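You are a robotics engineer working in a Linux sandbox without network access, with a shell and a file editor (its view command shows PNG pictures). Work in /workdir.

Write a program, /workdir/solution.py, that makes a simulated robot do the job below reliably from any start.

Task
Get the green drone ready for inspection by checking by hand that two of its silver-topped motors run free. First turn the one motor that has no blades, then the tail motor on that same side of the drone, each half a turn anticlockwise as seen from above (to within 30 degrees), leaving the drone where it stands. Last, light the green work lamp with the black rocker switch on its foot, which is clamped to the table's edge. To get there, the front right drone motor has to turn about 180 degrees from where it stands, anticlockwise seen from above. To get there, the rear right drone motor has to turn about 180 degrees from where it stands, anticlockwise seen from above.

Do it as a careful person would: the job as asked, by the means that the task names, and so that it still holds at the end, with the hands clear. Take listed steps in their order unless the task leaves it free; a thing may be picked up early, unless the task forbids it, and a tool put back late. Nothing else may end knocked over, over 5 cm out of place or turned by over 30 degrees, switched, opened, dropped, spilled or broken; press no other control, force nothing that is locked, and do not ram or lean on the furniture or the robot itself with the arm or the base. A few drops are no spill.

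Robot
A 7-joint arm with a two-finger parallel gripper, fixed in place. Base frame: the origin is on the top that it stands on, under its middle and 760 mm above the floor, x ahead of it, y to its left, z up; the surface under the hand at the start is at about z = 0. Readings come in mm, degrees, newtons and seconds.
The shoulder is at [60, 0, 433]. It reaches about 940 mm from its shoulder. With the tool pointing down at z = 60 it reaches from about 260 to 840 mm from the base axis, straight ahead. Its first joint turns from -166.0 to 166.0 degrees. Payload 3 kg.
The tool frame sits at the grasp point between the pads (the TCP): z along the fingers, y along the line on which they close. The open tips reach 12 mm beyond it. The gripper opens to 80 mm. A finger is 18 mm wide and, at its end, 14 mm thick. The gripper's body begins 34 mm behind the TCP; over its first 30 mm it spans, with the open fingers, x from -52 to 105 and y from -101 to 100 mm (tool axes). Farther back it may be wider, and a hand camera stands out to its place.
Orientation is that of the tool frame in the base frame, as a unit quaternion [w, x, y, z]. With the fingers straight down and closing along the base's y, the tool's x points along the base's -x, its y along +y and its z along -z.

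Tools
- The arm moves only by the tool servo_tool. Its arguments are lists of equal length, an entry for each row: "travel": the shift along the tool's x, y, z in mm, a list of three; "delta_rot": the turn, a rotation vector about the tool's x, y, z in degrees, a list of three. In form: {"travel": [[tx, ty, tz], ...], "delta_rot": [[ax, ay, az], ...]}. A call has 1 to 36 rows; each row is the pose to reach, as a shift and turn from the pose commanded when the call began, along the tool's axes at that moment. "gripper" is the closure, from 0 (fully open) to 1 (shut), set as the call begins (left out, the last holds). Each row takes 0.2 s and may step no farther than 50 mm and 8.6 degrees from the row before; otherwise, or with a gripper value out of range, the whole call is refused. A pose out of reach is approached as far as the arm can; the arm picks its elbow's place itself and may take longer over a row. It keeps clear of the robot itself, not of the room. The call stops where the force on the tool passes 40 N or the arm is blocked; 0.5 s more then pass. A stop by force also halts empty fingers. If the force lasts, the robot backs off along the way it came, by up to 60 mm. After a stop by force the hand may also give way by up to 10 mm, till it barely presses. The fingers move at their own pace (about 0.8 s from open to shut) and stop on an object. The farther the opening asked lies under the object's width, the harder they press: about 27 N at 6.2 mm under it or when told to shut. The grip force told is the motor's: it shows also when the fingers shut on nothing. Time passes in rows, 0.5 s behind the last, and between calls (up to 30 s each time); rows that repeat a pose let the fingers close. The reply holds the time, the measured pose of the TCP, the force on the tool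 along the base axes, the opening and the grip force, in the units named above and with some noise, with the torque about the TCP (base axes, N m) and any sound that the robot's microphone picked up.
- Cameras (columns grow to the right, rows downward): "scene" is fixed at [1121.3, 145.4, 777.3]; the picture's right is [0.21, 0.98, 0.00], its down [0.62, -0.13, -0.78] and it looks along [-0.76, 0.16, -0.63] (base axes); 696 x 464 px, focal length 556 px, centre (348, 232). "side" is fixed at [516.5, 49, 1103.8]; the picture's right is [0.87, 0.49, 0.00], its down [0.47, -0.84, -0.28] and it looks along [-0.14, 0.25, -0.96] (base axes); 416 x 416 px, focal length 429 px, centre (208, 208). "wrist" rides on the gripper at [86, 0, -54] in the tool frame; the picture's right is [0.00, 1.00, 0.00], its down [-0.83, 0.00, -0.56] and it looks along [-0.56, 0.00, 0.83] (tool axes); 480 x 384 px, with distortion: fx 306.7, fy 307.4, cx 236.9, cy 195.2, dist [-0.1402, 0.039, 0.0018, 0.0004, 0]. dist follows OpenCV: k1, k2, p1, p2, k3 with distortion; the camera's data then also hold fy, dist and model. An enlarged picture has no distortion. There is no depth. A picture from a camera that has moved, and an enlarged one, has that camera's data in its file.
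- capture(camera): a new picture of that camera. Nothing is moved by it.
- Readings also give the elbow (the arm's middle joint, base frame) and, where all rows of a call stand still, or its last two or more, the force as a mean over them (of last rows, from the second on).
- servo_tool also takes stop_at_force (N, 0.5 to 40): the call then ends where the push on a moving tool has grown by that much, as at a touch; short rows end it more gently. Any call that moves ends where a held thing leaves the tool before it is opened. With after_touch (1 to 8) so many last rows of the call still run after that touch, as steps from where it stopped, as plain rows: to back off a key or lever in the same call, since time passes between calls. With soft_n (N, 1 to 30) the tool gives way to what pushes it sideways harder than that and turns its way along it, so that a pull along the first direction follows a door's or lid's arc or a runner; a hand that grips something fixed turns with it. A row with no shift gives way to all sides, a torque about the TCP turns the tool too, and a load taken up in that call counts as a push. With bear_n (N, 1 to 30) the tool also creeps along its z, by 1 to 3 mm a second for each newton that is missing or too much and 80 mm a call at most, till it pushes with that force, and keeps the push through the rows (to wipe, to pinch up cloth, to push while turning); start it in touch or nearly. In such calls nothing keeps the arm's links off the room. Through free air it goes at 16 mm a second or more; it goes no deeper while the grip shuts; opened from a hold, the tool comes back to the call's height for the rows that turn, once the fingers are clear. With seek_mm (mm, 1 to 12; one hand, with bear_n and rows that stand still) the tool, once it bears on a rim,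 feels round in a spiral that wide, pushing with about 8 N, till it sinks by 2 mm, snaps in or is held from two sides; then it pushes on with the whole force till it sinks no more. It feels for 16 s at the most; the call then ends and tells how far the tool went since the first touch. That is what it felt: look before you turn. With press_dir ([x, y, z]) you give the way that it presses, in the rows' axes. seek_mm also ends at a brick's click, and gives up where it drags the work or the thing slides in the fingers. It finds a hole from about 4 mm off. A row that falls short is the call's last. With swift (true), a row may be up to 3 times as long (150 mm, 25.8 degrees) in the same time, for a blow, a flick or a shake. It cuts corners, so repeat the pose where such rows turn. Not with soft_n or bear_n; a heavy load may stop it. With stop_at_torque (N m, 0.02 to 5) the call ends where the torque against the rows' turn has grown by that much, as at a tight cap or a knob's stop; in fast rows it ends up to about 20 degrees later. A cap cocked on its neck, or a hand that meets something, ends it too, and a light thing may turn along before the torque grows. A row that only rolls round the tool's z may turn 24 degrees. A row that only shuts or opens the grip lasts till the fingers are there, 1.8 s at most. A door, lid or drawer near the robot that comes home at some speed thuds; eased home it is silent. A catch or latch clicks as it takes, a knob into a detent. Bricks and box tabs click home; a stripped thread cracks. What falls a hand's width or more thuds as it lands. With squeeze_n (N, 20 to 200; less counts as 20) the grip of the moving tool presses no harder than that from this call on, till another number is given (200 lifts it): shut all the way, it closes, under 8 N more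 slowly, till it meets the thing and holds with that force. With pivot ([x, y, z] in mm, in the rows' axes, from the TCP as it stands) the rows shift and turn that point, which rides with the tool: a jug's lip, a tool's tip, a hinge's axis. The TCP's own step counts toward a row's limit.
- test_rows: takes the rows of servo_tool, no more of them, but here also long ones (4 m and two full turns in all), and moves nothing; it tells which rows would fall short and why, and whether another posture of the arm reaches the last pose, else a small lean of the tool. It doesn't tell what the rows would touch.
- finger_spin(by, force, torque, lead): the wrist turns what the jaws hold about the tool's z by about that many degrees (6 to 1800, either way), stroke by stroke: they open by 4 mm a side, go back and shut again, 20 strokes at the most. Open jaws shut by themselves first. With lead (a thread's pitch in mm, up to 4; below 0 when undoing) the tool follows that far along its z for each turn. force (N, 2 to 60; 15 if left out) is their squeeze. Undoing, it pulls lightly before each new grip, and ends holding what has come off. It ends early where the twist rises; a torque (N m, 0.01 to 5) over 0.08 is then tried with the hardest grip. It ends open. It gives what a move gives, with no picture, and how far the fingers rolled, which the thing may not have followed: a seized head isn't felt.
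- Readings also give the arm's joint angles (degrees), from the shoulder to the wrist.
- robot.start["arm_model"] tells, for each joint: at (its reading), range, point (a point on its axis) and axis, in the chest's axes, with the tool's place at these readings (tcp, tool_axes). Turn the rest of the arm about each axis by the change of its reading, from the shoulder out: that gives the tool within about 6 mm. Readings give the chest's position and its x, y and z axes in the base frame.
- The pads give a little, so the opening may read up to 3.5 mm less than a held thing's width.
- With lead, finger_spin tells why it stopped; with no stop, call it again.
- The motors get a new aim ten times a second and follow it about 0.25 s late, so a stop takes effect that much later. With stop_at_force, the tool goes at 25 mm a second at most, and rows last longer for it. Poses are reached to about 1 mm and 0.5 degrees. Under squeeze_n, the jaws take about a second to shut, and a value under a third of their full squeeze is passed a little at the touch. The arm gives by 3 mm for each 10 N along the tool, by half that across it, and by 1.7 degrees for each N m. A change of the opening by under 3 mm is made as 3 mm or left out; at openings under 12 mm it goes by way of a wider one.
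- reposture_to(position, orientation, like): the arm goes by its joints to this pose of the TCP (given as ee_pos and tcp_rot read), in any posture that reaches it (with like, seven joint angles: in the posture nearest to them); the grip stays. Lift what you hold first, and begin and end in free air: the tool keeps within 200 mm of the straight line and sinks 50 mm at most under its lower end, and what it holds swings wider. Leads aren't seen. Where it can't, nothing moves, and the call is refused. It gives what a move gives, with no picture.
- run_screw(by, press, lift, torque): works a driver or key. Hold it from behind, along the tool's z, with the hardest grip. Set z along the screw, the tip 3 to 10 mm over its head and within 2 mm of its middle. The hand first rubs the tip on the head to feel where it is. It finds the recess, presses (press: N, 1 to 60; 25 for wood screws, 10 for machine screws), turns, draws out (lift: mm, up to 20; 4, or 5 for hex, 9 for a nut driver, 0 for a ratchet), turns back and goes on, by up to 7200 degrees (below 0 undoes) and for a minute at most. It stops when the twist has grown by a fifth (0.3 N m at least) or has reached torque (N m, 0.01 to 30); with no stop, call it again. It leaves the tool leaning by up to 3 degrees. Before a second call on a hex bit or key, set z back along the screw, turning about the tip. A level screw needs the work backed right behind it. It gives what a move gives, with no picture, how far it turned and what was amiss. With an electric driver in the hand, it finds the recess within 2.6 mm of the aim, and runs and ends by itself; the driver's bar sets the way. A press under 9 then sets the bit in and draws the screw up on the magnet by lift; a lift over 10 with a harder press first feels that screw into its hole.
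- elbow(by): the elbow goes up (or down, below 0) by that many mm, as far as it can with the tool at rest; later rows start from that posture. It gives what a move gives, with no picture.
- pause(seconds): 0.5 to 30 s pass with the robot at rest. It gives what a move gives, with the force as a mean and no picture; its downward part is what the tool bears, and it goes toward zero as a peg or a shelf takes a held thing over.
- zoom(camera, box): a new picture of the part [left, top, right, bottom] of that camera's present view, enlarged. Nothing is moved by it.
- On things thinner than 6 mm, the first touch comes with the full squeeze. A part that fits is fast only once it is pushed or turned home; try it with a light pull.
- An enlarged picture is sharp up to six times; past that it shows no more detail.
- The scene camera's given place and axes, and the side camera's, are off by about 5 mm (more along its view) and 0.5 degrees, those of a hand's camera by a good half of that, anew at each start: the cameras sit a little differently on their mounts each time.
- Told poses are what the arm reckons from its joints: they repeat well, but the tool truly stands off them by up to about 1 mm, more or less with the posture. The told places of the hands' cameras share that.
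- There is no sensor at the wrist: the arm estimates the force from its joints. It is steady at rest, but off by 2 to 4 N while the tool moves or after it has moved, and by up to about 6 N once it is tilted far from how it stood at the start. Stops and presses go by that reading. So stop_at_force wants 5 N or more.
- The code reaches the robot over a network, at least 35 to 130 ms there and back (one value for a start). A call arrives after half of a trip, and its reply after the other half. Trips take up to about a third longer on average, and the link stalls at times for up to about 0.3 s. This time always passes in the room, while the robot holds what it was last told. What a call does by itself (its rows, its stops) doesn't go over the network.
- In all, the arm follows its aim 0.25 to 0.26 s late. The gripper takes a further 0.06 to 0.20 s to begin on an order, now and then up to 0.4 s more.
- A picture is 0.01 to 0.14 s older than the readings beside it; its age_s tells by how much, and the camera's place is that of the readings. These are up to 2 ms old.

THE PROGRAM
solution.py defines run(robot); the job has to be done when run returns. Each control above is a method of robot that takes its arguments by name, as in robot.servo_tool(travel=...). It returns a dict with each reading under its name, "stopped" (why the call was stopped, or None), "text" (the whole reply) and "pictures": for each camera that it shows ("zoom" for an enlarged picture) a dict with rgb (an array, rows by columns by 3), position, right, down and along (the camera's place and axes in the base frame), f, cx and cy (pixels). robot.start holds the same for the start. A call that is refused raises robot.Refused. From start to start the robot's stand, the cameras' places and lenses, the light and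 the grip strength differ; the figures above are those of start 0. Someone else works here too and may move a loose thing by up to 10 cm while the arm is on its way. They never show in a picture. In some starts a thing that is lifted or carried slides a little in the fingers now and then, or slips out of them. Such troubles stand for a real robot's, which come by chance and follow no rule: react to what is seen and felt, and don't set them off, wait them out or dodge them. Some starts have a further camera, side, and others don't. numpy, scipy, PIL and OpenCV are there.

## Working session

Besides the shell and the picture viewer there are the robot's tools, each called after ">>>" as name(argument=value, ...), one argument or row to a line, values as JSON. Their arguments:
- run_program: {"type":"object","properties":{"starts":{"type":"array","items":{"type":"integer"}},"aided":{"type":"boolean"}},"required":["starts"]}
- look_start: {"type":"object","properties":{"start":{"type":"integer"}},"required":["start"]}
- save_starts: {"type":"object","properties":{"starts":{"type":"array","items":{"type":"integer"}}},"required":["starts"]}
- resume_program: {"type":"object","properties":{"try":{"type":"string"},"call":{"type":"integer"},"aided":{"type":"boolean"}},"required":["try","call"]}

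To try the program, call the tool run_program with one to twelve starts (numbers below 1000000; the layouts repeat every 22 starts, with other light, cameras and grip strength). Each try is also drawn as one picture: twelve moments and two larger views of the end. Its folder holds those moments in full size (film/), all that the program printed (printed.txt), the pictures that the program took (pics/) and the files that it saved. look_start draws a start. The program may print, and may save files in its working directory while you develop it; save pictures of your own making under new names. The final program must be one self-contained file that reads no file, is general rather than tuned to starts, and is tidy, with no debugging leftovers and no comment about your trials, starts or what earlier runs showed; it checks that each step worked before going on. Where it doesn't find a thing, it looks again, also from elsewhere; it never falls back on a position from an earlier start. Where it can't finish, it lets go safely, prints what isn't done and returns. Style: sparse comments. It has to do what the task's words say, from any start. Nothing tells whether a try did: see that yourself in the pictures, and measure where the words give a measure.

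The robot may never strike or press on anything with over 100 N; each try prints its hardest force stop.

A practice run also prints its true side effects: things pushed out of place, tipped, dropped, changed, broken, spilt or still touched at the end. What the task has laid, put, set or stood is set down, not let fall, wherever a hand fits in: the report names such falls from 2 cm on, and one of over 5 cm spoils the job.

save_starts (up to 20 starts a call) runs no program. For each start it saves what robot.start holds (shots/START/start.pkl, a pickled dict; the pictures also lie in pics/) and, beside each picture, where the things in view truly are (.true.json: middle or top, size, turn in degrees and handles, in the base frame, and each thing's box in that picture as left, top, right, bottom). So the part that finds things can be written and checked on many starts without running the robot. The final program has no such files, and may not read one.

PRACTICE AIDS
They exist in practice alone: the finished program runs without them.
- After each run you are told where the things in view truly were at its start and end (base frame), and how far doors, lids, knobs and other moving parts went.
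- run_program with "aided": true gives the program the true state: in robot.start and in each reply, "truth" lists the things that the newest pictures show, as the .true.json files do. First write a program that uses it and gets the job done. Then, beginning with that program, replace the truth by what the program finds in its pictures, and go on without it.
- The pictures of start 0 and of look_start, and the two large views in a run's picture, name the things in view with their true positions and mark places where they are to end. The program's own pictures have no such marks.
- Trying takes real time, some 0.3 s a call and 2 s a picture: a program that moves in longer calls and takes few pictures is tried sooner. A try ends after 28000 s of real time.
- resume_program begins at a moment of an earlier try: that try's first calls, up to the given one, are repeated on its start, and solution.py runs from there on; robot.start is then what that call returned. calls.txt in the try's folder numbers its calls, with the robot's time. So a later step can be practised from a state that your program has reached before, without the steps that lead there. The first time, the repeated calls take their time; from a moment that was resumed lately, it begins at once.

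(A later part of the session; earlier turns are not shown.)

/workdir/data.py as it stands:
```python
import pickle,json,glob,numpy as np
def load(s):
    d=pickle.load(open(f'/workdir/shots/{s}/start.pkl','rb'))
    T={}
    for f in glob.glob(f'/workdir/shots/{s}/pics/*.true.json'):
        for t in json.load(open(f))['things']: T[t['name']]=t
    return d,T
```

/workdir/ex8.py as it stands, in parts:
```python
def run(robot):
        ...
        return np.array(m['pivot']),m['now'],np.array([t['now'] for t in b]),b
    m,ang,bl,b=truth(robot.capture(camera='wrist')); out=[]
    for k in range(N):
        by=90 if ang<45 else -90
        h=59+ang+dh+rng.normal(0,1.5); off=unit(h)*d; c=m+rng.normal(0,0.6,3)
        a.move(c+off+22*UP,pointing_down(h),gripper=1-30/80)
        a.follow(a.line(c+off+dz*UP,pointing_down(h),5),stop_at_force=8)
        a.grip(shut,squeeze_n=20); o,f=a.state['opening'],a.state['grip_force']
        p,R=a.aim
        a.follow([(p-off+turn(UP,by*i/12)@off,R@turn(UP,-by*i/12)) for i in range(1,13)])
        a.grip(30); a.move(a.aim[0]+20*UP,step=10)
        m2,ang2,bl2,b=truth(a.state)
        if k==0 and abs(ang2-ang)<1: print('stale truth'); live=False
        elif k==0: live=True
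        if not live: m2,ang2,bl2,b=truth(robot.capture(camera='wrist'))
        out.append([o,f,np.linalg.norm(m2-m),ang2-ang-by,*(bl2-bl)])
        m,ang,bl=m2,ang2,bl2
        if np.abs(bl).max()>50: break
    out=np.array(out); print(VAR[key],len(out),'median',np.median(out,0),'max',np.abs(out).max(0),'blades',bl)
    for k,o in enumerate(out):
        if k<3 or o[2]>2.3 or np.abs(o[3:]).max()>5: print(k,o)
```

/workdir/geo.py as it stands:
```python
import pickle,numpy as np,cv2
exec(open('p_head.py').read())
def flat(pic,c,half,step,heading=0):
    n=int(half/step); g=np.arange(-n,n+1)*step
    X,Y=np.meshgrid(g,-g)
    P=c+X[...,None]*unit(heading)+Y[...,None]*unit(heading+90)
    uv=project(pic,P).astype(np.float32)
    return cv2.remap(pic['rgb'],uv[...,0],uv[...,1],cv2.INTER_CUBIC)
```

>>> run_program(
  starts=[0,4,6,11],
  aided=true,
)

```text
start 0: the program ran to its end; ended at 158 s after 97 calls; force stops 0; side effects: none; picture: runs/017_start0/film.png
truly, at the start (base frame, mm): front right drone motor middle [445.0, 98.0, 48.0], turned to 0.0 degrees (shut 0.0, open 360.0); rear right drone motor middle [482.0, -20.0, 34.0], turned to 0.0 degrees (shut 0.0, open 360.0); work lamp switch middle [570.0, 660.0, 28.0], turned to -0.0 degrees (shut 0.0, open 20.0); front right drone arm middle [437.0, 93.0, 35.0], turned to 90.0 degrees (shut 0.0, open 90.0); drone power button middle [377.0, 51.0, 44.0], slid to -0.0 (shut 0.0, open 2.0); plain right-hand front propeller middle [307.0, 34.0, 54.0], turned to -0.0 degrees (shut 0.0, open 360.0); plain right-hand front propeller middle [303.0, 34.0, 56.0], turned to -0.0 degrees (shut 0.0, open 360.0); front left drone motor middle [293.0, 50.0, 48.0], turned to -0.0 degrees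 (shut 0.0, open 360.0); lens filter middle [498.0, 132.0, 23.0], turned 21.0 degrees; green drone middle [384.0, 29.0, 22.0], turned 108.0 degrees; white usb lead middle [426.0, 171.0, 7.0]; front left drone arm middle [304.0, 50.0, 35.0], turned to 90.0 degrees (shut 0.0, open 90.0); lens filter middle [510.0, 102.0, 22.0], turned 21.0 degrees; small white plug middle [444.0, 178.0, 3.0], turned -41.0 degrees; lens filter middle [524.0, 142.0, 20.0], turned 21.0 degrees; white usb plug middle [463.0, 199.0, 4.0], turned 15.0 degrees
truly, at the end (base frame, mm): front right drone motor middle [449.0, 103.0, 48.0], turned to -0.0 degrees (shut 0.0, open 360.0); rear right drone motor middle [486.0, -15.0, 34.0], turned to -36.4 degrees (shut 0.0, open 360.0); work lamp switch middle [570.0, 660.0, 28.0], turned to -0.0 degrees (shut 0.0, open 20.0); plain right-hand rear propeller middle [470.0, -24.0, 40.0], turned to 4.7 degrees (shut 0.0, open 360.0); plain right-hand rear propeller middle [472.0, -31.0, 42.0], turned to 22.4 degrees (shut 0.0, open 360.0); rear right drone arm middle [463.0, -10.0, 26.0], turned to 52.0 degrees (shut 0.0, open 52.0); screw sachet middle [485.0, -73.0, 3.0], turned 92.0 degrees; clear zip bag middle [442.0, -48.0, 0.0], its own corners [[416.0, -76.0, 0.0], [473.0, -70.0, 1.0], [469.0, -19.0, 0.0], [411.0, -25.0, 0.0]], 100% lying open; drone battery middle [498.0, 58.0, 10.0], turned -6.0 degrees; dotted left-hand green-tipped propeller middle [547.0, -51.0, 1.0], turned 41.0 degrees; plain right-hand green-tipped propeller middle [557.0, -47.0, 4.0], turned -137.0 degrees; drone battery flap middle [406.0, -26.0, 19.0], turned to -0.0 degrees (shut 0.0, open 115.0); dotted left-hand green-tipped propeller middle [513.0, -85.0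, 1.0], turned -152.0 degrees; dotted left-hand green-tipped propeller middle [525.0, -91.0, 1.0], turned -144.0 degrees; plain right-hand green-tipped propeller middle [574.0, -38.0, 2.0], turned -126.0 degrees; white plastic sleeve middle [584.0, -18.0, 5.0], turned 45.0 degrees
truly, parts that move: front right drone motor turns from 0 (shut) to 360 (open) degrees: 0 at the start, 0 to 0 on the way, -0 at the end; rear right drone motor turns from 0 (shut) to 360 (open) degrees: 0 at the start, -36.4 to 87.8 on the way, -36.4 at the end; work lamp switch turns from 0 (shut) to 20 (open) degrees: -0 at the start, -0 to -0 on the way, -0 at the end; front right drone arm turns from 0 (shut) to 90 (open) degrees: 90 at the start, 90 to 90 on the way, 90 at the end; drone power button slides from 0 (shut) to 2 (open) mm: -0 at the start, -0 to -0 on the way, -0 at the end; plain right-hand front propeller turns from 0 (shut) to 360 (open) degrees: -0 at the start, -0 to -0 on the way, -0 at the end; plain right-hand front propeller turns from 0 (shut) to 360 (open) degrees: -0 at the start, -0 to -0 on the way, -0 at the end; front left drone motor turns from 0 (shut) to 360 (open) degrees: -0 at the start, -0 to -0 on the way, -0 at the end
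(9, 6, 9.5, 0, 14) 14 median [15.8 16.2  1.2 -2.6  0.4  1.9] max [15.8 16.9  3.   5.4  1.1 16.1] blades [ 4.7 22.4]
0 [15.6 16.2  1.4 -2.3  0.4  3. ]
1 [15.6 15.9  1.  -5.4  0.9 16.1]
2 [15.8 16.2  3.  -2.4  0.4  4.7]
9 [15.8 16.1  1.4  0.2 -0.4 -9.3]
10 [15.6 16.3  1.  -3.   0.8  6.2]

start 4: the program ran to its end; ended at 62 s after 37 calls; force stops 0; side effects: none; picture: runs/017_start4/film.png
truly, at the start (base frame, mm): front right drone motor middle [445.0, -2.0, 48.0], turned to 0.0 degrees (shut 0.0, open 360.0); rear right drone motor middle [482.0, -120.0, 34.0], turned to 0.0 degrees (shut 0.0, open 360.0); work lamp switch middle [570.0, 560.0, 28.0], turned to -0.0 degrees (shut 0.0, open 20.0); plain right-hand rear propeller middle [473.0, -136.0, 42.0], turned to 0.0 degrees (shut 0.0, open 360.0); plain right-hand rear propeller middle [473.0, -136.0, 40.0], turned to 0.0 degrees (shut 0.0, open 360.0); front right drone arm middle [437.0, -7.0, 35.0], turned to 90.0 degrees (shut 0.0, open 90.0); rear right drone arm middle [459.0, -114.0, 26.0], turned to 52.0 degrees (shut 0.0, open 52.0); battery catch middle [530.0, -46.0, 18.0], slid to -0.0 (shut 0.0, open 2.0); lens filter middle [510.0, 2.0, 22.0], turned 21.0 degrees; drone battery middle [498.0, -42.0, 10.0], turned -6.0 degrees; green drone middle [384.0, -71.0, 22.0], turned 108.0 degrees; lens filter middle [498.0, 32.0, 23.0], turned 21.0 degrees; lens filter middle [536.0, 12.0, 18.0], turned 22.0 degrees; drone battery flap middle [403.0, -131.0, 19.0], turned to -0.0 degrees (shut 0.0, open 115.0); lens filter middle [524.0, 42.0, 20.0], turned 21.0 degrees; filter case middle [534.0, 28.0, 16.0], turned 21.0 degrees
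truly, at the end (base frame, mm): front right drone motor middle [442.0, 0.0, 48.0], turned to 0.0 degrees (shut 0.0, open 360.0); rear right drone motor middle [477.0, -119.0, 34.0], turned to 96.8 degrees (shut 0.0, open 360.0); work lamp switch middle [570.0, 560.0, 28.0], turned to -0.0 degrees (shut 0.0, open 20.0); plain right-hand rear propeller middle [463.0, -126.0, 42.0], turned to -106.7 degrees (shut 0.0, open 360.0); plain right-hand rear propeller middle [458.0, -113.0, 40.0], turned to -198.1 degrees (shut 0.0, open 360.0); rear right drone arm middle [455.0, -113.0, 26.0], turned to 51.8 degrees (shut 0.0, open 52.0); clear zip bag middle [442.0, -148.0, 0.0], its own corners [[416.0, -176.0, 0.0], [473.0, -170.0, 1.0], [468.0, -119.0, 0.0], [411.0, -125.0, 0.0]], 100% lying open; screw sachet middle [485.0, -173.0, 3.0], turned 92.0 degrees; drone battery middle [498.0, -42.0, 10.0], turned -6.0 degrees; dotted left-hand green-tipped propeller middle [547.0, -151.0, 1.0], turned 41.0 degrees; drone battery flap middle [398.0, -128.0, 19.0], turned to -0.0 degrees (shut 0.0, open 115.0); dotted left-hand green-tipped propeller middle [513.0, -185.0, 1.0], turned -152.0 degrees; plain right-hand green-tipped propeller middle [557.0, -147.0, 4.0], turned -137.0 degrees; dotted left-hand green-tipped propeller middle [525.0, -191.0, 1.0], turned -144.0 degrees; plain right-hand green-tipped propeller middle [574.0, -138.0, 2.0], turned -126.0 degrees; white plastic sleeve middle [584.0, -118.0, 5.0], turned 45.0 degrees
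truly, parts that move: front right drone motor turns from 0 (shut) to 360 (open) degrees: 0 at the start, 0 to 0 on the way, 0 at the end; rear right drone motor turns from 0 (shut) to 360 (open) degrees: 0 at the start, -28.6 to 96.8 on the way, 96.8 at the end; work lamp switch turns from 0 (shut) to 20 (open) degrees: -0 at the start, -0 to -0 on the way, -0 at the end; plain right-hand rear propeller turns from 0 (shut) to 360 (open) degrees: 0 at the start, 0 to 0 on the way, 0 at the end; plain right-hand rear propeller turns from 0 (shut) to 360 (open) degrees: 0 at the start, 0 to 0 on the way, 0 at the end; front right drone arm turns from 0 (shut) to 90 (open) degrees: 90 at the start, 90 to 90 on the way, 90 at the end; rear right drone arm turns from 0 (shut) to 52 (open) degrees: 52 at the start, 48.9 to 52 on the way, 51.8 at the end; battery catch slides from 0 (shut) to 2 (open) mm: -0 at the start, -0 to -0 on the way, -0 at the end
(3, 6, 11.5, 0, 14) 4 median [15.6 16.9  1.6 -8.9  1.2 -8. ] max [ 15.6  17.7   2.2 125.4 202.2 104.2] blades [-198.1 -106.7]
0 [15.6 16.9  2.2 -9.2  0.9 10.2]
1 [ 15.6  16.7   1.  -10.8   1.6  13.5]
2 [ 15.6  16.8   1.   -8.6   1.6 -26.2]
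3 [  15.6   17.7    2.2  125.4 -202.2 -104.2]

start 6: the program ran to its end; ended at 166 s after 97 calls; force stops 0; side effects: none; picture: runs/017_start6/film.png
truly, at the start (base frame, mm): front right drone motor middle [445.0, 98.0, 48.0], turned to 0.0 degrees (shut 0.0, open 360.0); rear right drone motor middle [482.0, -20.0, 34.0], turned to 0.0 degrees (shut 0.0, open 360.0); work lamp switch middle [570.0, 660.0, 28.0], turned to -0.0 degrees (shut 0.0, open 20.0); front right drone arm middle [437.0, 93.0, 35.0], turned to 90.0 degrees (shut 0.0, open 90.0); drone power button middle [377.0, 51.0, 44.0], slid to -0.0 (shut 0.0, open 2.0); lens filter middle [498.0, 132.0, 23.0], turned 21.0 degrees; lens filter middle [510.0, 102.0, 22.0], turned 21.0 degrees; lens filter middle [524.0, 142.0, 20.0], turned 21.0 degrees; lens filter middle [536.0, 112.0, 18.0], turned 22.0 degrees; filter case middle [534.0, 128.0, 16.0], turned 21.0 degrees; white usb lead middle [426.0, 171.0, 7.0]; lens filter middle [550.0, 153.0, 16.0], turned 21.0 degrees; small white plug middle [444.0, 178.0, 3.0], turned -41.0 degrees; plain right-hand front propeller middle [307.0, 34.0, 54.0], turned to -0.0 degrees (shut 0.0, open 360.0); white usb plug middle [463.0, 199.0, 4.0], turned 15.0 degrees; small screwdriver middle [490.0, 195.0, 4.0], turned 24.0 degrees
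truly, at the end (base frame, mm): front right drone motor middle [444.0, 103.0, 48.0], turned to -0.0 degrees (shut 0.0, open 360.0); rear right drone motor middle [489.0, -13.0, 34.0], turned to 18.7 degrees (shut 0.0, open 360.0); work lamp switch middle [570.0, 660.0, 28.0], turned to -0.0 degrees (shut 0.0, open 20.0); plain right-hand rear propeller middle [484.0, -30.0, 42.0], turned to -9.1 degrees (shut 0.0, open 360.0); plain right-hand rear propeller middle [490.0, -31.0, 40.0], turned to 8.2 degrees (shut 0.0, open 360.0); rear right drone arm middle [466.0, -9.0, 26.0], turned to 51.8 degrees (shut 0.0, open 52.0); drone battery middle [498.0, 58.0, 10.0], turned -6.0 degrees; clear zip bag middle [442.0, -48.0, 0.0], its own corners [[416.0, -76.0, 0.0], [473.0, -70.0, 1.0], [468.0, -19.0, 0.0], [411.0, -25.0, 0.0]], 100% lying open; screw sachet middle [485.0, -73.0, 3.0], turned 92.0 degrees; drone battery flap middle [411.0, -29.0, 19.0], turned to -0.0 degrees (shut 0.0, open 115.0); dotted left-hand green-tipped propeller middle [547.0, -51.0, 1.0], turned 41.0 degrees; plain right-hand green-tipped propeller middle [557.0, -47.0, 4.0], turned -137.0 degrees; dotted left-hand green-tipped propeller middle [513.0, -85.0, 1.0], turned -152.0 degrees; plain right-hand green-tipped propeller middle [574.0, -38.0, 2.0], turned -126.0 degrees; dotted left-hand green-tipped propeller middle [525.0, -91.0, 1.0], turned -144.0 degrees; white plastic sleeve middle [584.0, -18.0, 5.0], turned 45.0 degrees
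truly, parts that move: front right drone motor turns from 0 (shut) to 360 (open) degrees: 0 at the start, 0 to 0 on the way, -0 at the end; rear right drone motor turns from 0 (shut) to 360 (open) degrees: 0 at the start, 0 to 111.2 on the way, 18.7 at the end; work lamp switch turns from 0 (shut) to 20 (open) degrees: -0 at the start, -0 to -0 on the way, -0 at the end; front right drone arm turns from 0 (shut) to 90 (open) degrees: 90 at the start, 90 to 90 on the way, 90 at the end; drone power button slides from 0 (shut) to 2 (open) mm: -0 at the start, -0 to -0 on the way, -0 at the end; plain right-hand front propeller turns from 0 (shut) to 360 (open) degrees: -0 at the start, -0 to -0 on the way, -0 at the end; plain right-hand front propeller turns from 0 (shut) to 360 (open) degrees: -0 at the start, -0 to -0 on the way, -0 at the end; plain right-hand front propeller turns from 0 (shut) to 360 (open) degrees: -0 at the start, -0 to -0 on the way, -0 at the end
(18, 6, 7, 0, 14) 14 median [15.6 20.4  1.   0.6 -0.1 -0.7] max [15.6 20.9  2.2  8.1  6.8  7.1] blades [ 8.2 -9.1]
0 [15.6 20.4  2.2  3.3 -1.7 -7.1]
1 [15.6 20.6  1.   0.3  5.1 -0.6]
2 [15.6 20.9  1.   3.1 -1.6 -1.5]
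3 [15.6 20.4  1.  -1.2  6.8  3.5]
8 [15.6 20.2  1.4  8.1 -2.4 -3.7]

start 11: the program ran to its end; ended at 54 s after 31 calls; force stops 0; side effects: drone prop rear right is still touched; picture: runs/017_start11/film.png
truly, at the start (base frame, mm): front right drone motor middle [445.0, 48.0, 48.0], turned to 0.0 degrees (shut 0.0, open 360.0); rear right drone motor middle [482.0, -70.0, 34.0], turned to 0.0 degrees (shut 0.0, open 360.0); work lamp switch middle [570.0, 610.0, 28.0], turned to -0.0 degrees (shut 0.0, open 20.0); front right drone arm middle [437.0, 43.0, 35.0], turned to 90.0 degrees (shut 0.0, open 90.0); drone power button middle [377.0, 1.0, 44.0], slid to -0.0 (shut 0.0, open 2.0); plain right-hand front propeller middle [303.0, -16.0, 56.0], turned to -0.0 degrees (shut 0.0, open 360.0); plain right-hand front propeller middle [307.0, -16.0, 54.0], turned to -0.0 degrees (shut 0.0, open 360.0); lens filter middle [498.0, 82.0, 23.0], turned 21.0 degrees; white usb lead middle [426.0, 121.0, 7.0]; front left drone arm middle [304.0, 0.0, 35.0], turned to 90.0 degrees (shut 0.0, open 90.0); green drone middle [384.0, -21.0, 22.0], turned 108.0 degrees; small white plug middle [444.0, 128.0, 3.0], turned -41.0 degrees; lens filter middle [510.0, 52.0, 22.0], turned 21.0 degrees; white usb plug middle [463.0, 149.0, 4.0], turned 15.0 degrees; lens filter middle [524.0, 92.0, 20.0], turned 21.0 degrees; small screwdriver middle [490.0, 145.0, 4.0], turned 24.0 degrees
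truly, at the end (base frame, mm): front right drone motor middle [468.0, 89.0, 49.0], turned to -0.0 degrees (shut 0.0, open 360.0); rear right drone motor middle [475.0, -70.0, 53.0], turned to 19.1 degrees (shut 0.0, open 360.0); work lamp switch middle [570.0, 610.0, 28.0], turned to -0.0 degrees (shut 0.0, open 20.0); plain right-hand rear propeller middle [481.0, -54.0, 59.0], turned to 244.1 degrees (shut 0.0, open 360.0); plain right-hand rear propeller middle [490.0, -75.0, 60.0], turned to 105.5 degrees (shut 0.0, open 360.0); rear right drone arm middle [464.0, -51.0, 42.0], turned to 2.9 degrees (shut 0.0, open 52.0); drone battery flap middle [430.0, -43.0, 33.0], turned to 0.0 degrees (shut 0.0, open 115.0); clear zip bag middle [442.0, -98.0, 0.0], its own corners [[416.0, -126.0, 0.0], [473.0, -120.0, 1.0], [468.0, -69.0, 0.0], [411.0, -75.0, 0.0]], 100% lying open; screw sachet middle [485.0, -123.0, 3.0], turned 92.0 degrees; dotted left-hand rear propeller middle [376.0, -89.0, 58.0], turned to -3.4 degrees (shut 0.0, open 360.0); rear left drone arm middle [375.0, -64.0, 40.0], turned to 52.0 degrees (shut 0.0, open 52.0); drone battery middle [498.0, 8.0, 10.0], turned -6.0 degrees; dotted left-hand green-tipped propeller middle [513.0, -135.0, 1.0], turned -152.0 degrees; dotted left-hand green-tipped propeller middle [547.0, -101.0, 1.0], turned 41.0 degrees; battery catch middle [530.0, 4.0, 18.0], slid to -0.0 (shut 0.0, open 2.0); green drone middle [410.0, 16.0, 29.0], turned 109.0 degrees
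truly, parts that move: front right drone motor turns from 0 (shut) to 360 (open) degrees: 0 at the start, 0 to 0 on the way, -0 at the end; rear right drone motor turns from 0 (shut) to 360 (open) degrees: 0 at the start, -0.8 to 89.6 on the way, 19.1 at the end; work lamp switch turns from 0 (shut) to 20 (open) degrees: -0 at the start, -0 to -0 on the way, -0 at the end; front right drone arm turns from 0 (shut) to 90 (open) degrees: 90 at the start, 90 to 90 on the way, 90 at the end; drone power button slides from 0 (shut) to 2 (open) mm: -0 at the start, -0 to -0 on the way, -0 at the end; plain right-hand front propeller turns from 0 (shut) to 360 (open) degrees: -0 at the start, -0 to -0 on the way, -0 at the end; plain right-hand front propeller turns from 0 (shut) to 360 (open) degrees: -0 at the start, -0 to -0 on the way, -0 at the end; front left drone arm turns from 0 (shut) to 90 (open) degrees: 90 at the start, 90 to 90 on the way, 90 at the end
(9, 6, 5.5, 0, 14) 3 median [15.9 20.1  6.1 -0.4  1.2 -0.8] max [ 15.9  20.6  18.1 107.8 243.2 107.5] blades [244.1 105.5]
0 [15.9 20.1  2.  -0.4 -0.3 -1.2]
1 [15.9 19.9  6.1 37.3  1.2 -0.8]
2 [   4.8   20.6   18.1 -107.8  243.2  107.5]
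```

```bash
cd /workdir && python3 - <<'EOF'
s=open('ex8.py').read()
s=s.replace("        p,R=a.aim\n","        p,R=a.aim\n        if o<14: by=0\n").replace("max()>50: break","max()>35: break").replace("if k<3 or o[2]>2.3 or np.abs(o[3:]).max()>5","if k<2 or o[2]>2.5 or np.abs(o[3:]).max()>7 or o[0]<15")
open('ex8.py','w').write(s)
EOF
(cat p_head.py p_arm.py ex8.py; echo "VAR={411.7:(16,5.5,8.5,0,30),482.5:(16,5.5,7,0,30),457.2:(23,6,8.5,0,30),396.3:(15,0,8.5,0,30)}") > solution.py
```

```text
(no output)
```

>>> run_program(
  starts=[0,4,6,11],
  aided=true,
)

```text
start 0: the program ran to its end; ended at 318 s after 193 calls; force stops 0; side effects: none; picture: runs/018_start0/film.png
truly, at the start (base frame, mm): front right drone motor middle [445.0, 98.0, 48.0], turned to 0.0 degrees (shut 0.0, open 360.0); rear right drone motor middle [482.0, -20.0, 34.0], turned to 0.0 degrees (shut 0.0, open 360.0); work lamp switch middle [570.0, 660.0, 28.0], turned to -0.0 degrees (shut 0.0, open 20.0); front right drone arm middle [437.0, 93.0, 35.0], turned to 90.0 degrees (shut 0.0, open 90.0); drone power button middle [377.0, 51.0, 44.0], slid to -0.0 (shut 0.0, open 2.0); plain right-hand front propeller middle [307.0, 34.0, 54.0], turned to -0.0 degrees (shut 0.0, open 360.0); plain right-hand front propeller middle [303.0, 34.0, 56.0], turned to -0.0 degrees (shut 0.0, open 360.0); front left drone motor middle [293.0, 50.0, 48.0], turned to -0.0 degrees (shut 0.0, open 360.0); lens filter middle [498.0, 132.0, 23.0], turned 21.0 degrees; green drone middle [384.0, 29.0, 22.0], turned 108.0 degrees; white usb lead middle [426.0, 171.0, 7.0]; front left drone arm middle [304.0, 50.0, 35.0], turned to 90.0 degrees (shut 0.0, open 90.0); lens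 filter middle [510.0, 102.0, 22.0], turned 21.0 degrees; small white plug middle [444.0, 178.0, 3.0], turned -41.0 degrees; lens filter middle [524.0, 142.0, 20.0], turned 21.0 degrees; white usb plug middle [463.0, 199.0, 4.0], turned 15.0 degrees
truly, at the end (base frame, mm): front right drone motor middle [434.0, 104.0, 48.0], turned to -0.0 degrees (shut 0.0, open 360.0); rear right drone motor middle [481.0, -10.0, 34.0], turned to 23.1 degrees (shut 0.0, open 360.0); work lamp switch middle [570.0, 660.0, 28.0], turned to -0.0 degrees (shut 0.0, open 20.0); plain right-hand rear propeller middle [477.0, -28.0, 42.0], turned to -11.9 degrees (shut 0.0, open 360.0); plain right-hand rear propeller middle [481.0, -29.0, 40.0], turned to 1.3 degrees (shut 0.0, open 360.0); rear right drone arm middle [458.0, -7.0, 26.0], turned to 51.9 degrees (shut 0.0, open 52.0); drone battery middle [498.0, 58.0, 10.0], turned -6.0 degrees; clear zip bag middle [442.0, -48.0, 0.0], its own corners [[416.0, -76.0, 0.0], [473.0, -70.0, 1.0], [469.0, -19.0, 0.0], [411.0, -25.0, 0.0]], 100% lying open; battery catch middle [530.0, 54.0, 18.0], slid to -0.0 (shut 0.0, open 2.0); drone battery flap middle [403.0, -28.0, 19.0], turned to -0.0 degrees (shut 0.0, open 115.0); screw sachet middle [485.0, -73.0, 3.0], turned 92.0 degrees; dotted left-hand green-tipped propeller middle [547.0, -51.0, 1.0], turned 41.0 degrees; dotted left-hand green-tipped propeller middle [513.0, -85.0, 1.0], turned -152.0 degrees; plain right-hand green-tipped propeller middle [557.0, -47.0, 4.0], turned -137.0 degrees; green drone middle [378.0, 30.0, 22.0], turned 113.0 degrees; dotted left-hand green-tipped propeller middle [525.0, -91.0, 1.0], turned -144.0 degrees
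truly, parts that move: front right drone motor turns from 0 (shut) to 360 (open) degrees: 0 at the start, 0 to 0 on the way, -0 at the end; rear right drone motor turns from 0 (shut) to 360 (open) degrees: 0 at the start, 0 to 114.1 on the way, 23.1 at the end; work lamp switch turns from 0 (shut) to 20 (open) degrees: -0 at the start, -0 to -0 on the way, -0 at the end; front right drone arm turns from 0 (shut) to 90 (open) degrees: 90 at the start, 90 to 90 on the way, 90 at the end; drone power button slides from 0 (shut) to 2 (open) mm: -0 at the start, -0 to -0 on the way, -0 at the end; plain right-hand front propeller turns from 0 (shut) to 360 (open) degrees: -0 at the start, -0 to -0 on the way, -0 at the end; plain right-hand front propeller turns from 0 (shut) to 360 (open) degrees: -0 at the start, -0 to -0 on the way, -0 at the end; front left drone motor turns from 0 (shut) to 360 (open) degrees: -0 at the start, -0 to -0 on the way, -0 at the end
(16, 5.5, 8.5, 0, 30) 30 median [15.6 16.1  1.   0.8  0.1 -0.2] max [15.8 16.8  2.2  3.8  4.2  6.3] blades [  1.3 -11.9]
0 [15.6 16.2  1.   0.3  0.4 -6.3]
1 [15.6 16.2  1.   1.4  0.1 -4.9]

start 4: the program ran to its end; ended at 101 s after 61 calls; force stops 0; side effects: none; picture: runs/018_start4/film.png
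truly, at the start (base frame, mm): front right drone motor middle [445.0, -2.0, 48.0], turned to 0.0 degrees (shut 0.0, open 360.0); rear right drone motor middle [482.0, -120.0, 34.0], turned to 0.0 degrees (shut 0.0, open 360.0); work lamp switch middle [570.0, 560.0, 28.0], turned to -0.0 degrees (shut 0.0, open 20.0); plain right-hand rear propeller middle [473.0, -136.0, 42.0], turned to 0.0 degrees (shut 0.0, open 360.0); plain right-hand rear propeller middle [473.0, -136.0, 40.0], turned to 0.0 degrees (shut 0.0, open 360.0); front right drone arm middle [437.0, -7.0, 35.0], turned to 90.0 degrees (shut 0.0, open 90.0); rear right drone arm middle [459.0, -114.0, 26.0], turned to 52.0 degrees (shut 0.0, open 52.0); battery catch middle [530.0, -46.0, 18.0], slid to -0.0 (shut 0.0, open 2.0); lens filter middle [510.0, 2.0, 22.0], turned 21.0 degrees; drone battery middle [498.0, -42.0, 10.0], turned -6.0 degrees; green drone middle [384.0, -71.0, 22.0], turned 108.0 degrees; lens filter middle [498.0, 32.0, 23.0], turned 21.0 degrees; lens filter middle [536.0, 12.0, 18.0], turned 22.0 degrees; drone battery flap middle [403.0, -131.0, 19.0], turned to -0.0 degrees (shut 0.0, open 115.0); lens filter middle [524.0, 42.0, 20.0], turned 21.0 degrees; filter case middle [534.0, 28.0, 16.0], turned 21.0 degrees
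truly, at the end (base frame, mm): front right drone motor middle [447.0, 25.0, 48.0], turned to -0.0 degrees (shut 0.0, open 360.0); rear right drone motor middle [480.0, -116.0, 34.0], turned to 16.1 degrees (shut 0.0, open 360.0); work lamp switch middle [570.0, 560.0, 28.0], turned to -0.0 degrees (shut 0.0, open 20.0); plain right-hand rear propeller middle [482.0, -132.0, 40.0], turned to 35.1 degrees (shut 0.0, open 360.0); plain right-hand rear propeller middle [472.0, -134.0, 42.0], turned to 8.6 degrees (shut 0.0, open 360.0); rear right drone arm middle [461.0, -103.0, 26.0], turned to 27.2 degrees (shut 0.0, open 52.0); drone battery flap middle [413.0, -107.0, 19.0], turned to -0.0 degrees (shut 0.0, open 115.0); clear zip bag middle [442.0, -148.0, 0.0], its own corners [[416.0, -176.0, 0.0], [473.0, -170.0, 1.0], [468.0, -119.0, 0.0], [411.0, -125.0, 0.0]], 100% lying open; drone battery middle [498.0, -42.0, 10.0], turned -6.0 degrees; screw sachet middle [485.0, -173.0, 3.0], turned 92.0 degrees; battery catch middle [530.0, -46.0, 18.0], slid to -0.0 (shut 0.0, open 2.0); dotted left-hand green-tipped propeller middle [547.0, -151.0, 1.0], turned 41.0 degrees; dotted left-hand green-tipped propeller middle [513.0, -185.0, 1.0], turned -152.0 degrees; plain right-hand green-tipped propeller middle [557.0, -147.0, 4.0], turned -137.0 degrees; green drone middle [390.0, -48.0, 22.0], turned 112.0 degrees; dotted left-hand green-tipped propeller middle [525.0, -191.0, 1.0], turned -144.0 degrees
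truly, parts that move: front right drone motor turns from 0 (shut) to 360 (open) degrees: 0 at the start, 0 to 0 on the way, -0 at the end; rear right drone motor turns from 0 (shut) to 360 (open) degrees: 0 at the start, 0 to 121.7 on the way, 16.1 at the end; work lamp switch turns from 0 (shut) to 20 (open) degrees: -0 at the start, -0 to -0 on the way, -0 at the end; plain right-hand rear propeller turns from 0 (shut) to 360 (open) degrees: 0 at the start, -2 to 0 on the way, -2 at the end; plain right-hand rear propeller turns from 0 (shut) to 360 (open) degrees: 0 at the start, 0 to 0 on the way, 0 at the end; front right drone arm turns from 0 (shut) to 90 (open) degrees: 90 at the start, 90 to 90 on the way, 90 at the end; rear right drone arm turns from 0 (shut) to 52 (open) degrees: 52 at the start, 20 to 52 on the way, 27.2 at the end; battery catch slides from 0 (shut) to 2 (open) mm: -0 at the start, -0 to -0 on the way, -0 at the end
(16, 5.5, 7, 0, 30) 8 median [15.5 17.1  1.4  1.2  0.5 -0.3] max [16.  17.9  2.2 22.8 33.1 17.3] blades [35.1  8.6]
0 [15.6 17.   2.   3.1 -0.5 -6.3]
1 [16.  16.8  2.2 22.8  0.8 -3.4]
2 [15.3 14.7  1.4  5.5 33.1 17.3]
7 [ 15.6  17.3   1.4 -12.7   2.5   2.1]

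start 6: the program ran to its end; ended at 328 s after 193 calls; force stops 0; side effects: none; picture: runs/018_start6/film.png
truly, at the start (base frame, mm): front right drone motor middle [445.0, 98.0, 48.0], turned to 0.0 degrees (shut 0.0, open 360.0); rear right drone motor middle [482.0, -20.0, 34.0], turned to 0.0 degrees (shut 0.0, open 360.0); work lamp switch middle [570.0, 660.0, 28.0], turned to -0.0 degrees (shut 0.0, open 20.0); front right drone arm middle [437.0, 93.0, 35.0], turned to 90.0 degrees (shut 0.0, open 90.0); drone power button middle [377.0, 51.0, 44.0], slid to -0.0 (shut 0.0, open 2.0); lens filter middle [498.0, 132.0, 23.0], turned 21.0 degrees; lens filter middle [510.0, 102.0, 22.0], turned 21.0 degrees; lens filter middle [524.0, 142.0, 20.0], turned 21.0 degrees; lens filter middle [536.0, 112.0, 18.0], turned 22.0 degrees; filter case middle [534.0, 128.0, 16.0], turned 21.0 degrees; white usb lead middle [426.0, 171.0, 7.0]; lens filter middle [550.0, 153.0, 16.0], turned 21.0 degrees; small white plug middle [444.0, 178.0, 3.0], turned -41.0 degrees; plain right-hand front propeller middle [307.0, 34.0, 54.0], turned to -0.0 degrees (shut 0.0, open 360.0); white usb plug middle [463.0, 199.0, 4.0], turned 15.0 degrees; small screwdriver middle [490.0, 195.0, 4.0], turned 24.0 degrees
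truly, at the end (base frame, mm): front right drone motor middle [438.0, 105.0, 48.0], turned to -0.0 degrees (shut 0.0, open 360.0); rear right drone motor middle [487.0, -8.0, 34.0], turned to 31.2 degrees (shut 0.0, open 360.0); work lamp switch middle [570.0, 660.0, 28.0], turned to -0.0 degrees (shut 0.0, open 20.0); plain right-hand rear propeller middle [495.0, -24.0, 40.0], turned to 17.2 degrees (shut 0.0, open 360.0); plain right-hand rear propeller middle [491.0, -27.0, 42.0], turned to 2.4 degrees (shut 0.0, open 360.0); rear right drone arm middle [464.0, -5.0, 26.0], turned to 52.0 degrees (shut 0.0, open 52.0); drone battery middle [498.0, 58.0, 10.0], turned -6.0 degrees; battery catch middle [530.0, 54.0, 18.0], slid to -0.0 (shut 0.0, open 2.0); clear zip bag middle [442.0, -48.0, 0.0], its own corners [[416.0, -76.0, 0.0], [473.0, -70.0, 1.0], [469.0, -19.0, 0.0], [411.0, -25.0, 0.0]], 100% lying open; drone battery flap middle [409.0, -28.0, 19.0], turned to -0.0 degrees (shut 0.0, open 115.0); screw sachet middle [485.0, -73.0, 3.0], turned 92.0 degrees; dotted left-hand green-tipped propeller middle [547.0, -51.0, 1.0], turned 41.0 degrees; plain right-hand green-tipped propeller middle [557.0, -47.0, 4.0], turned -137.0 degrees; dotted left-hand green-tipped propeller middle [513.0, -85.0, 1.0], turned -152.0 degrees; green drone middle [384.0, 30.0, 22.0], turned 114.0 degrees; dotted left-hand green-tipped propeller middle [525.0, -91.0, 1.0], turned -144.0 degrees
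truly, parts that move: front right drone motor turns from 0 (shut) to 360 (open) degrees: 0 at the start, 0 to 0 on the way, -0 at the end; rear right drone motor turns from 0 (shut) to 360 (open) degrees: 0 at the start, 0 to 130.1 on the way, 31.2 at the end; work lamp switch turns from 0 (shut) to 20 (open) degrees: -0 at the start, -0 to -0 on the way, -0 at the end; front right drone arm turns from 0 (shut) to 90 (open) degrees: 90 at the start, 90 to 90 on the way, 90 at the end; drone power button slides from 0 (shut) to 2 (open) mm: -0 at the start, -0 to -0 on the way, -0 at the end; plain right-hand front propeller turns from 0 (shut) to 360 (open) degrees: -0 at the start, -0 to -0 on the way, -0 at the end; plain right-hand front propeller turns from 0 (shut) to 360 (open) degrees: -0 at the start, -0 to -0 on the way, -0 at the end; plain right-hand front propeller turns from 0 (shut) to 360 (open) degrees: -0 at the start, -0 to -0 on the way, -0 at the end
(23, 6, 8.5, 0, 30) 30 median [15.6 19.9  1.   0.5  0.3 -0.7] max [15.6 20.9  2.2  8.8  6.7 11.4] blades [17.2  2.4]
0 [15.6 20.6  2.2  1.5  4.6 -2.8]
1 [15.6 19.5  0.   0.1  2.6  1. ]
4 [15.6 20.7  1.4  7.2 -2.  -6.5]
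12 [15.6 20.4  0.   8.8 -0.9 -7.7]
16 [15.6 20.4  0.   8.4 -3.4 -4.3]
17 [15.6 19.4  1.  -6.   5.2  7.5]
29 [15.6 19.8  2.  -8.8  6.7 11.4]

start 11: the program ran to its end; ended at 331 s after 193 calls; force stops 0; side effects: none; picture: runs/018_start11/film.png
truly, at the start (base frame, mm): front right drone motor middle [445.0, 48.0, 48.0], turned to 0.0 degrees (shut 0.0, open 360.0); rear right drone motor middle [482.0, -70.0, 34.0], turned to 0.0 degrees (shut 0.0, open 360.0); work lamp switch middle [570.0, 610.0, 28.0], turned to -0.0 degrees (shut 0.0, open 20.0); front right drone arm middle [437.0, 43.0, 35.0], turned to 90.0 degrees (shut 0.0, open 90.0); drone power button middle [377.0, 1.0, 44.0], slid to -0.0 (shut 0.0, open 2.0); plain right-hand front propeller middle [303.0, -16.0, 56.0], turned to -0.0 degrees (shut 0.0, open 360.0); plain right-hand front propeller middle [307.0, -16.0, 54.0], turned to -0.0 degrees (shut 0.0, open 360.0); lens filter middle [498.0, 82.0, 23.0], turned 21.0 degrees; white usb lead middle [426.0, 121.0, 7.0]; front left drone arm middle [304.0, 0.0, 35.0], turned to 90.0 degrees (shut 0.0, open 90.0); green drone middle [384.0, -21.0, 22.0], turned 108.0 degrees; small white plug middle [444.0, 128.0, 3.0], turned -41.0 degrees; lens filter middle [510.0, 52.0, 22.0], turned 21.0 degrees; white usb plug middle [463.0, 149.0, 4.0], turned 15.0 degrees; lens filter middle [524.0, 92.0, 20.0], turned 21.0 degrees; small screwdriver middle [490.0, 145.0, 4.0], turned 24.0 degrees
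truly, at the end (base frame, mm): front right drone motor middle [438.0, 43.0, 48.0], turned to -0.0 degrees (shut 0.0, open 360.0); rear right drone motor middle [472.0, -76.0, 34.0], turned to 25.1 degrees (shut 0.0, open 360.0); work lamp switch middle [570.0, 610.0, 28.0], turned to -0.0 degrees (shut 0.0, open 20.0); plain right-hand rear propeller middle [470.0, -95.0, 42.0], turned to -1.1 degrees (shut 0.0, open 360.0); plain right-hand rear propeller middle [475.0, -93.0, 40.0], turned to 14.4 degrees (shut 0.0, open 360.0); rear right drone arm middle [450.0, -70.0, 26.0], turned to 52.0 degrees (shut 0.0, open 52.0); clear zip bag middle [442.0, -98.0, 0.0], its own corners [[416.0, -126.0, 0.0], [473.0, -120.0, 1.0], [468.0, -69.0, 0.0], [411.0, -75.0, 0.0]], 100% lying open; screw sachet middle [485.0, -123.0, 3.0], turned 92.0 degrees; drone battery flap middle [392.0, -85.0, 19.0], turned to -0.0 degrees (shut 0.0, open 115.0); dotted left-hand green-tipped propeller middle [513.0, -135.0, 1.0], turned -152.0 degrees; dotted left-hand green-tipped propeller middle [547.0, -101.0, 1.0], turned 41.0 degrees; drone battery middle [498.0, 8.0, 10.0], turned -6.0 degrees; dotted left-hand green-tipped propeller middle [525.0, -141.0, 1.0], turned -144.0 degrees; plain right-hand green-tipped propeller middle [557.0, -97.0, 4.0], turned -137.0 degrees; battery catch middle [530.0, 4.0, 18.0], slid to -0.0 (shut 0.0, open 2.0); green drone middle [375.0, -24.0, 22.0], turned 106.0 degrees
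truly, parts that move: front right drone motor turns from 0 (shut) to 360 (open) degrees: 0 at the start, 0 to 0 on the way, -0 at the end; rear right drone motor turns from 0 (shut) to 360 (open) degrees: 0 at the start, -0.6 to 116.8 on the way, 25.1 at the end; work lamp switch turns from 0 (shut) to 20 (open) degrees: -0 at the start, -0 to -0 on the way, -0 at the end; front right drone arm turns from 0 (shut) to 90 (open) degrees: 90 at the start, 90 to 90 on the way, 90 at the end; drone power button slides from 0 (shut) to 2 (open) mm: -0 at the start, -0 to -0 on the way, -0 at the end; plain right-hand front propeller turns from 0 (shut) to 360 (open) degrees: -0 at the start, -0 to -0 on the way, -0 at the end; plain right-hand front propeller turns from 0 (shut) to 360 (open) degrees: -0 at the start, -0 to -0 on the way, -0 at the end; front left drone arm turns from 0 (shut) to 90 (open) degrees: 90 at the start, 90 to 90 on the way, 90 at the end
(15, 0, 8.5, 0, 30) 30 median [15.6 20.4  1.   0.6  0.  -0.7] max [15.6 21.1  3.2  5.4 11.1 12.1] blades [14.4 -1.1]
0 [15.6 20.3  2.   0.7 11.1 -1.9]
1 [15.6 20.8  1.   0.1 -0.2 -1.6]
10 [15.6 20.5  3.2  5.4 -1.5 12.1]
```

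```bash
cd /workdir && (cat p_head.py p_arm.py ex8.py; echo "VAR={482.5:(16,5,9.7,0,30),457.2:(16,5,11,0,30)}") > solution.py
```

```text
(no output)
```

>>> run_program(
  starts=[4,6],
  aided=true,
)

```text
start 4: the program ran to its end; ended at 320 s after 193 calls; force stops 0; side effects: none; picture: runs/019_start4/film.png
truly, at the start (base frame, mm): front right drone motor middle [445.0, -2.0, 48.0], turned to 0.0 degrees (shut 0.0, open 360.0); rear right drone motor middle [482.0, -120.0, 34.0], turned to 0.0 degrees (shut 0.0, open 360.0); work lamp switch middle [570.0, 560.0, 28.0], turned to -0.0 degrees (shut 0.0, open 20.0); plain right-hand rear propeller middle [473.0, -136.0, 42.0], turned to 0.0 degrees (shut 0.0, open 360.0); plain right-hand rear propeller middle [473.0, -136.0, 40.0], turned to 0.0 degrees (shut 0.0, open 360.0); front right drone arm middle [437.0, -7.0, 35.0], turned to 90.0 degrees (shut 0.0, open 90.0); rear right drone arm middle [459.0, -114.0, 26.0], turned to 52.0 degrees (shut 0.0, open 52.0); battery catch middle [530.0, -46.0, 18.0], slid to -0.0 (shut 0.0, open 2.0); lens filter middle [510.0, 2.0, 22.0], turned 21.0 degrees; drone battery middle [498.0, -42.0, 10.0], turned -6.0 degrees; green drone middle [384.0, -71.0, 22.0], turned 108.0 degrees; lens filter middle [498.0, 32.0, 23.0], turned 21.0 degrees; lens filter middle [536.0, 12.0, 18.0], turned 22.0 degrees; drone battery flap middle [403.0, -131.0, 19.0], turned to -0.0 degrees (shut 0.0, open 115.0); lens filter middle [524.0, 42.0, 20.0], turned 21.0 degrees; filter case middle [534.0, 28.0, 16.0], turned 21.0 degrees
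truly, at the end (base frame, mm): front right drone motor middle [452.0, -3.0, 48.0], turned to -0.0 degrees (shut 0.0, open 360.0); rear right drone motor middle [478.0, -124.0, 34.0], turned to 35.9 degrees (shut 0.0, open 360.0); work lamp switch middle [570.0, 560.0, 28.0], turned to -0.0 degrees (shut 0.0, open 20.0); plain right-hand rear propeller middle [476.0, -143.0, 42.0], turned to -7.1 degrees (shut 0.0, open 360.0); plain right-hand rear propeller middle [481.0, -142.0, 40.0], turned to 10.6 degrees (shut 0.0, open 360.0); rear right drone arm middle [455.0, -117.0, 26.0], turned to 51.9 degrees (shut 0.0, open 52.0); clear zip bag middle [442.0, -148.0, 0.0], its own corners [[416.0, -176.0, 0.0], [473.0, -170.0, 1.0], [468.0, -119.0, 0.0], [411.0, -125.0, 0.0]], 100% lying open; screw sachet middle [485.0, -173.0, 3.0], turned 92.0 degrees; drone battery flap middle [397.0, -127.0, 19.0], turned to -0.0 degrees (shut 0.0, open 115.0); drone battery middle [498.0, -42.0, 10.0], turned -6.0 degrees; dotted left-hand green-tipped propeller middle [513.0, -185.0, 1.0], turned -152.0 degrees; dotted left-hand green-tipped propeller middle [547.0, -151.0, 1.0], turned 41.0 degrees; battery catch middle [530.0, -46.0, 18.0], slid to -0.0 (shut 0.0, open 2.0); plain right-hand green-tipped propeller middle [557.0, -147.0, 4.0], turned -137.0 degrees; dotted left-hand green-tipped propeller middle [525.0, -191.0, 1.0], turned -144.0 degrees; green drone middle [384.0, -66.0, 22.0], turned 102.0 degrees
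truly, parts that move: front right drone motor turns from 0 (shut) to 360 (open) degrees: 0 at the start, 0 to 0 on the way, -0 at the end; rear right drone motor turns from 0 (shut) to 360 (open) degrees: 0 at the start, 0 to 128.7 on the way, 35.9 at the end; work lamp switch turns from 0 (shut) to 20 (open) degrees: -0 at the start, -0 to -0 on the way, -0 at the end; plain right-hand rear propeller turns from 0 (shut) to 360 (open) degrees: 0 at the start, -1.1 to 0 on the way, -1.1 at the end; plain right-hand rear propeller turns from 0 (shut) to 360 (open) degrees: 0 at the start, 0 to 0 on the way, 0 at the end; front right drone arm turns from 0 (shut) to 90 (open) degrees: 90 at the start, 90 to 90 on the way, 90 at the end; rear right drone arm turns from 0 (shut) to 52 (open) degrees: 52 at the start, 50.7 to 52 on the way, 51.9 at the end; battery catch slides from 0 (shut) to 2 (open) mm: -0 at the start, -0 to -0 on the way, -0 at the end
(16, 5, 9.7, 0, 30) 30 median [15.6 17.4  1.   0.9  0.4  0.6] max [15.8 18.2  2.2 14.3  5.4  7.1] blades [10.6 -7.1]
0 [15.6 17.1  0.   2.1  1.3 -6.5]
1 [15.6 16.7  1.   0.9  1.7 -2.4]
6 [15.8 16.9  2.2  7.1 -2.3 -1.1]
24 [15.6 17.5  2.   2.3 -0.5 -7.1]
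26 [15.6 17.7  1.4 14.3 -3.6 -6. ]
28 [15.6 16.5  0.   8.  -2.7 -7.1]

start 6: the program ran to its end; ended at 30 s after 19 calls; force stops 0; side effects: none; picture: runs/019_start6/film.png
truly, at the start (base frame, mm): front right drone motor middle [445.0, 98.0, 48.0], turned to 0.0 degrees (shut 0.0, open 360.0); rear right drone motor middle [482.0, -20.0, 34.0], turned to 0.0 degrees (shut 0.0, open 360.0); work lamp switch middle [570.0, 660.0, 28.0], turned to -0.0 degrees (shut 0.0, open 20.0); front right drone arm middle [437.0, 93.0, 35.0], turned to 90.0 degrees (shut 0.0, open 90.0); drone power button middle [377.0, 51.0, 44.0], slid to -0.0 (shut 0.0, open 2.0); lens filter middle [498.0, 132.0, 23.0], turned 21.0 degrees; lens filter middle [510.0, 102.0, 22.0], turned 21.0 degrees; lens filter middle [524.0, 142.0, 20.0], turned 21.0 degrees; lens filter middle [536.0, 112.0, 18.0], turned 22.0 degrees; filter case middle [534.0, 128.0, 16.0], turned 21.0 degrees; white usb lead middle [426.0, 171.0, 7.0]; lens filter middle [550.0, 153.0, 16.0], turned 21.0 degrees; small white plug middle [444.0, 178.0, 3.0], turned -41.0 degrees; plain right-hand front propeller middle [307.0, 34.0, 54.0], turned to -0.0 degrees (shut 0.0, open 360.0); white usb plug middle [463.0, 199.0, 4.0], turned 15.0 degrees; small screwdriver middle [490.0, 195.0, 4.0], turned 24.0 degrees
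truly, at the end (base frame, mm): front right drone motor middle [446.0, 98.0, 48.0], turned to 0.0 degrees (shut 0.0, open 360.0); rear right drone motor middle [483.0, -20.0, 34.0], turned to -46.4 degrees (shut 0.0, open 360.0); work lamp switch middle [570.0, 660.0, 28.0], turned to -0.0 degrees (shut 0.0, open 20.0); plain right-hand rear propeller middle [487.0, -35.0, 40.0], turned to 77.4 degrees (shut 0.0, open 360.0); plain right-hand rear propeller middle [489.0, -44.0, 42.0], turned to 103.0 degrees (shut 0.0, open 360.0); rear right drone arm middle [460.0, -14.0, 26.0], turned to 52.0 degrees (shut 0.0, open 52.0); clear zip bag middle [442.0, -48.0, 0.0], its own corners [[416.0, -76.0, 0.0], [473.0, -70.0, 1.0], [469.0, -19.0, 0.0], [411.0, -25.0, 0.0]], 100% lying open; screw sachet middle [485.0, -73.0, 3.0], turned 92.0 degrees; drone battery middle [498.0, 58.0, 10.0], turned -6.0 degrees; battery catch middle [530.0, 54.0, 18.0], slid to -0.0 (shut 0.0, open 2.0); drone battery flap middle [403.0, -30.0, 19.0], turned to -0.0 degrees (shut 0.0, open 115.0); dotted left-hand green-tipped propeller middle [547.0, -51.0, 1.0], turned 41.0 degrees; dotted left-hand green-tipped propeller middle [513.0, -85.0, 1.0], turned -152.0 degrees; plain right-hand green-tipped propeller middle [557.0, -47.0, 4.0], turned -137.0 degrees; dotted left-hand green-tipped propeller middle [525.0, -91.0, 1.0], turned -144.0 degrees; plain right-hand green-tipped propeller middle [574.0, -38.0, 2.0], turned -126.0 degrees
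truly, parts that move: front right drone motor turns from 0 (shut) to 360 (open) degrees: 0 at the start, 0 to 0 on the way, 0 at the end; rear right drone motor turns from 0 (shut) to 360 (open) degrees: 0 at the start, -63.4 to 0 on the way, -46.4 at the end; work lamp switch turns from 0 (shut) to 20 (open) degrees: -0 at the start, -0 to -0 on the way, -0 at the end; front right drone arm turns from 0 (shut) to 90 (open) degrees: 90 at the start, 90 to 90 on the way, 90 at the end; drone power button slides from 0 (shut) to 2 (open) mm: -0 at the start, -0 to -0 on the way, -0 at the end; plain right-hand front propeller turns from 0 (shut) to 360 (open) degrees: -0 at the start, -0 to -0 on the way, -0 at the end; plain right-hand front propeller turns from 0 (shut) to 360 (open) degrees: -0 at the start, -0 to -0 on the way, -0 at the end; plain right-hand front propeller turns from 0 (shut) to 360 (open) degrees: -0 at the start, -0 to -0 on the way, -0 at the end
(16, 5, 11, 0, 30) 1 median [  4.9  32.8   1.  -46.4  77.4 103. ] max [  4.9  32.8   1.   46.4  77.4 103. ] blades [ 77.4 103. ]
0 [  4.9  32.8   1.  -46.4  77.4 103. ]
```

```bash
cd /workdir && cat > g1.py <<'EOF'
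exec(open('geo.py').read())
from data import load
def greenness(rgb):
    r,g,b=np.moveaxis(np.log(cv2.GaussianBlur(rgb.astype(np.float32),(0,0),0.8)+8),2,0)
    tint=g-(r+b)/2
    tint-=np.median(tint)
    return np.clip(np.minimum(tint, g-r+0.05),0,0.3)/0.3
ims=[]
for s in (1,19,22,28,39,12):
    d,T=load(s); row=[]
    for cam in('scene','side'):
        p=d['pictures'].get(cam)
        im=np.zeros((232,696,3),np.uint8)
        if p:
            G=(greenness(p['rgb'])*255).astype(np.uint8)
            im=cv2.resize(np.hstack([p['rgb'],np.dstack([G]*3)]),(696,232),interpolation=cv2.INTER_AREA)
        row.append(im)
    import os
    r=[f for f in (f'runs/010_start{s}/log.pkl',f'runs/011_start{s}/log.pkl') if os.path.exists(f)]
    p=pickle.load(open(r[0],'rb'))[0]['pic'] if r else d['pictures']['wrist']
    G=(greenness(p['rgb'])*255).astype(np.uint8)
    row.append(cv2.resize(np.hstack([p['rgb'],np.dstack([G]*3)]),(580,232),interpolation=cv2.INTER_AREA))
    ims.append(np.hstack(row))
cv2.imwrite('v/a.png',np.vstack(ims)[...,::-1])
EOF
python3 g1.py
```

```text
(no output)
```

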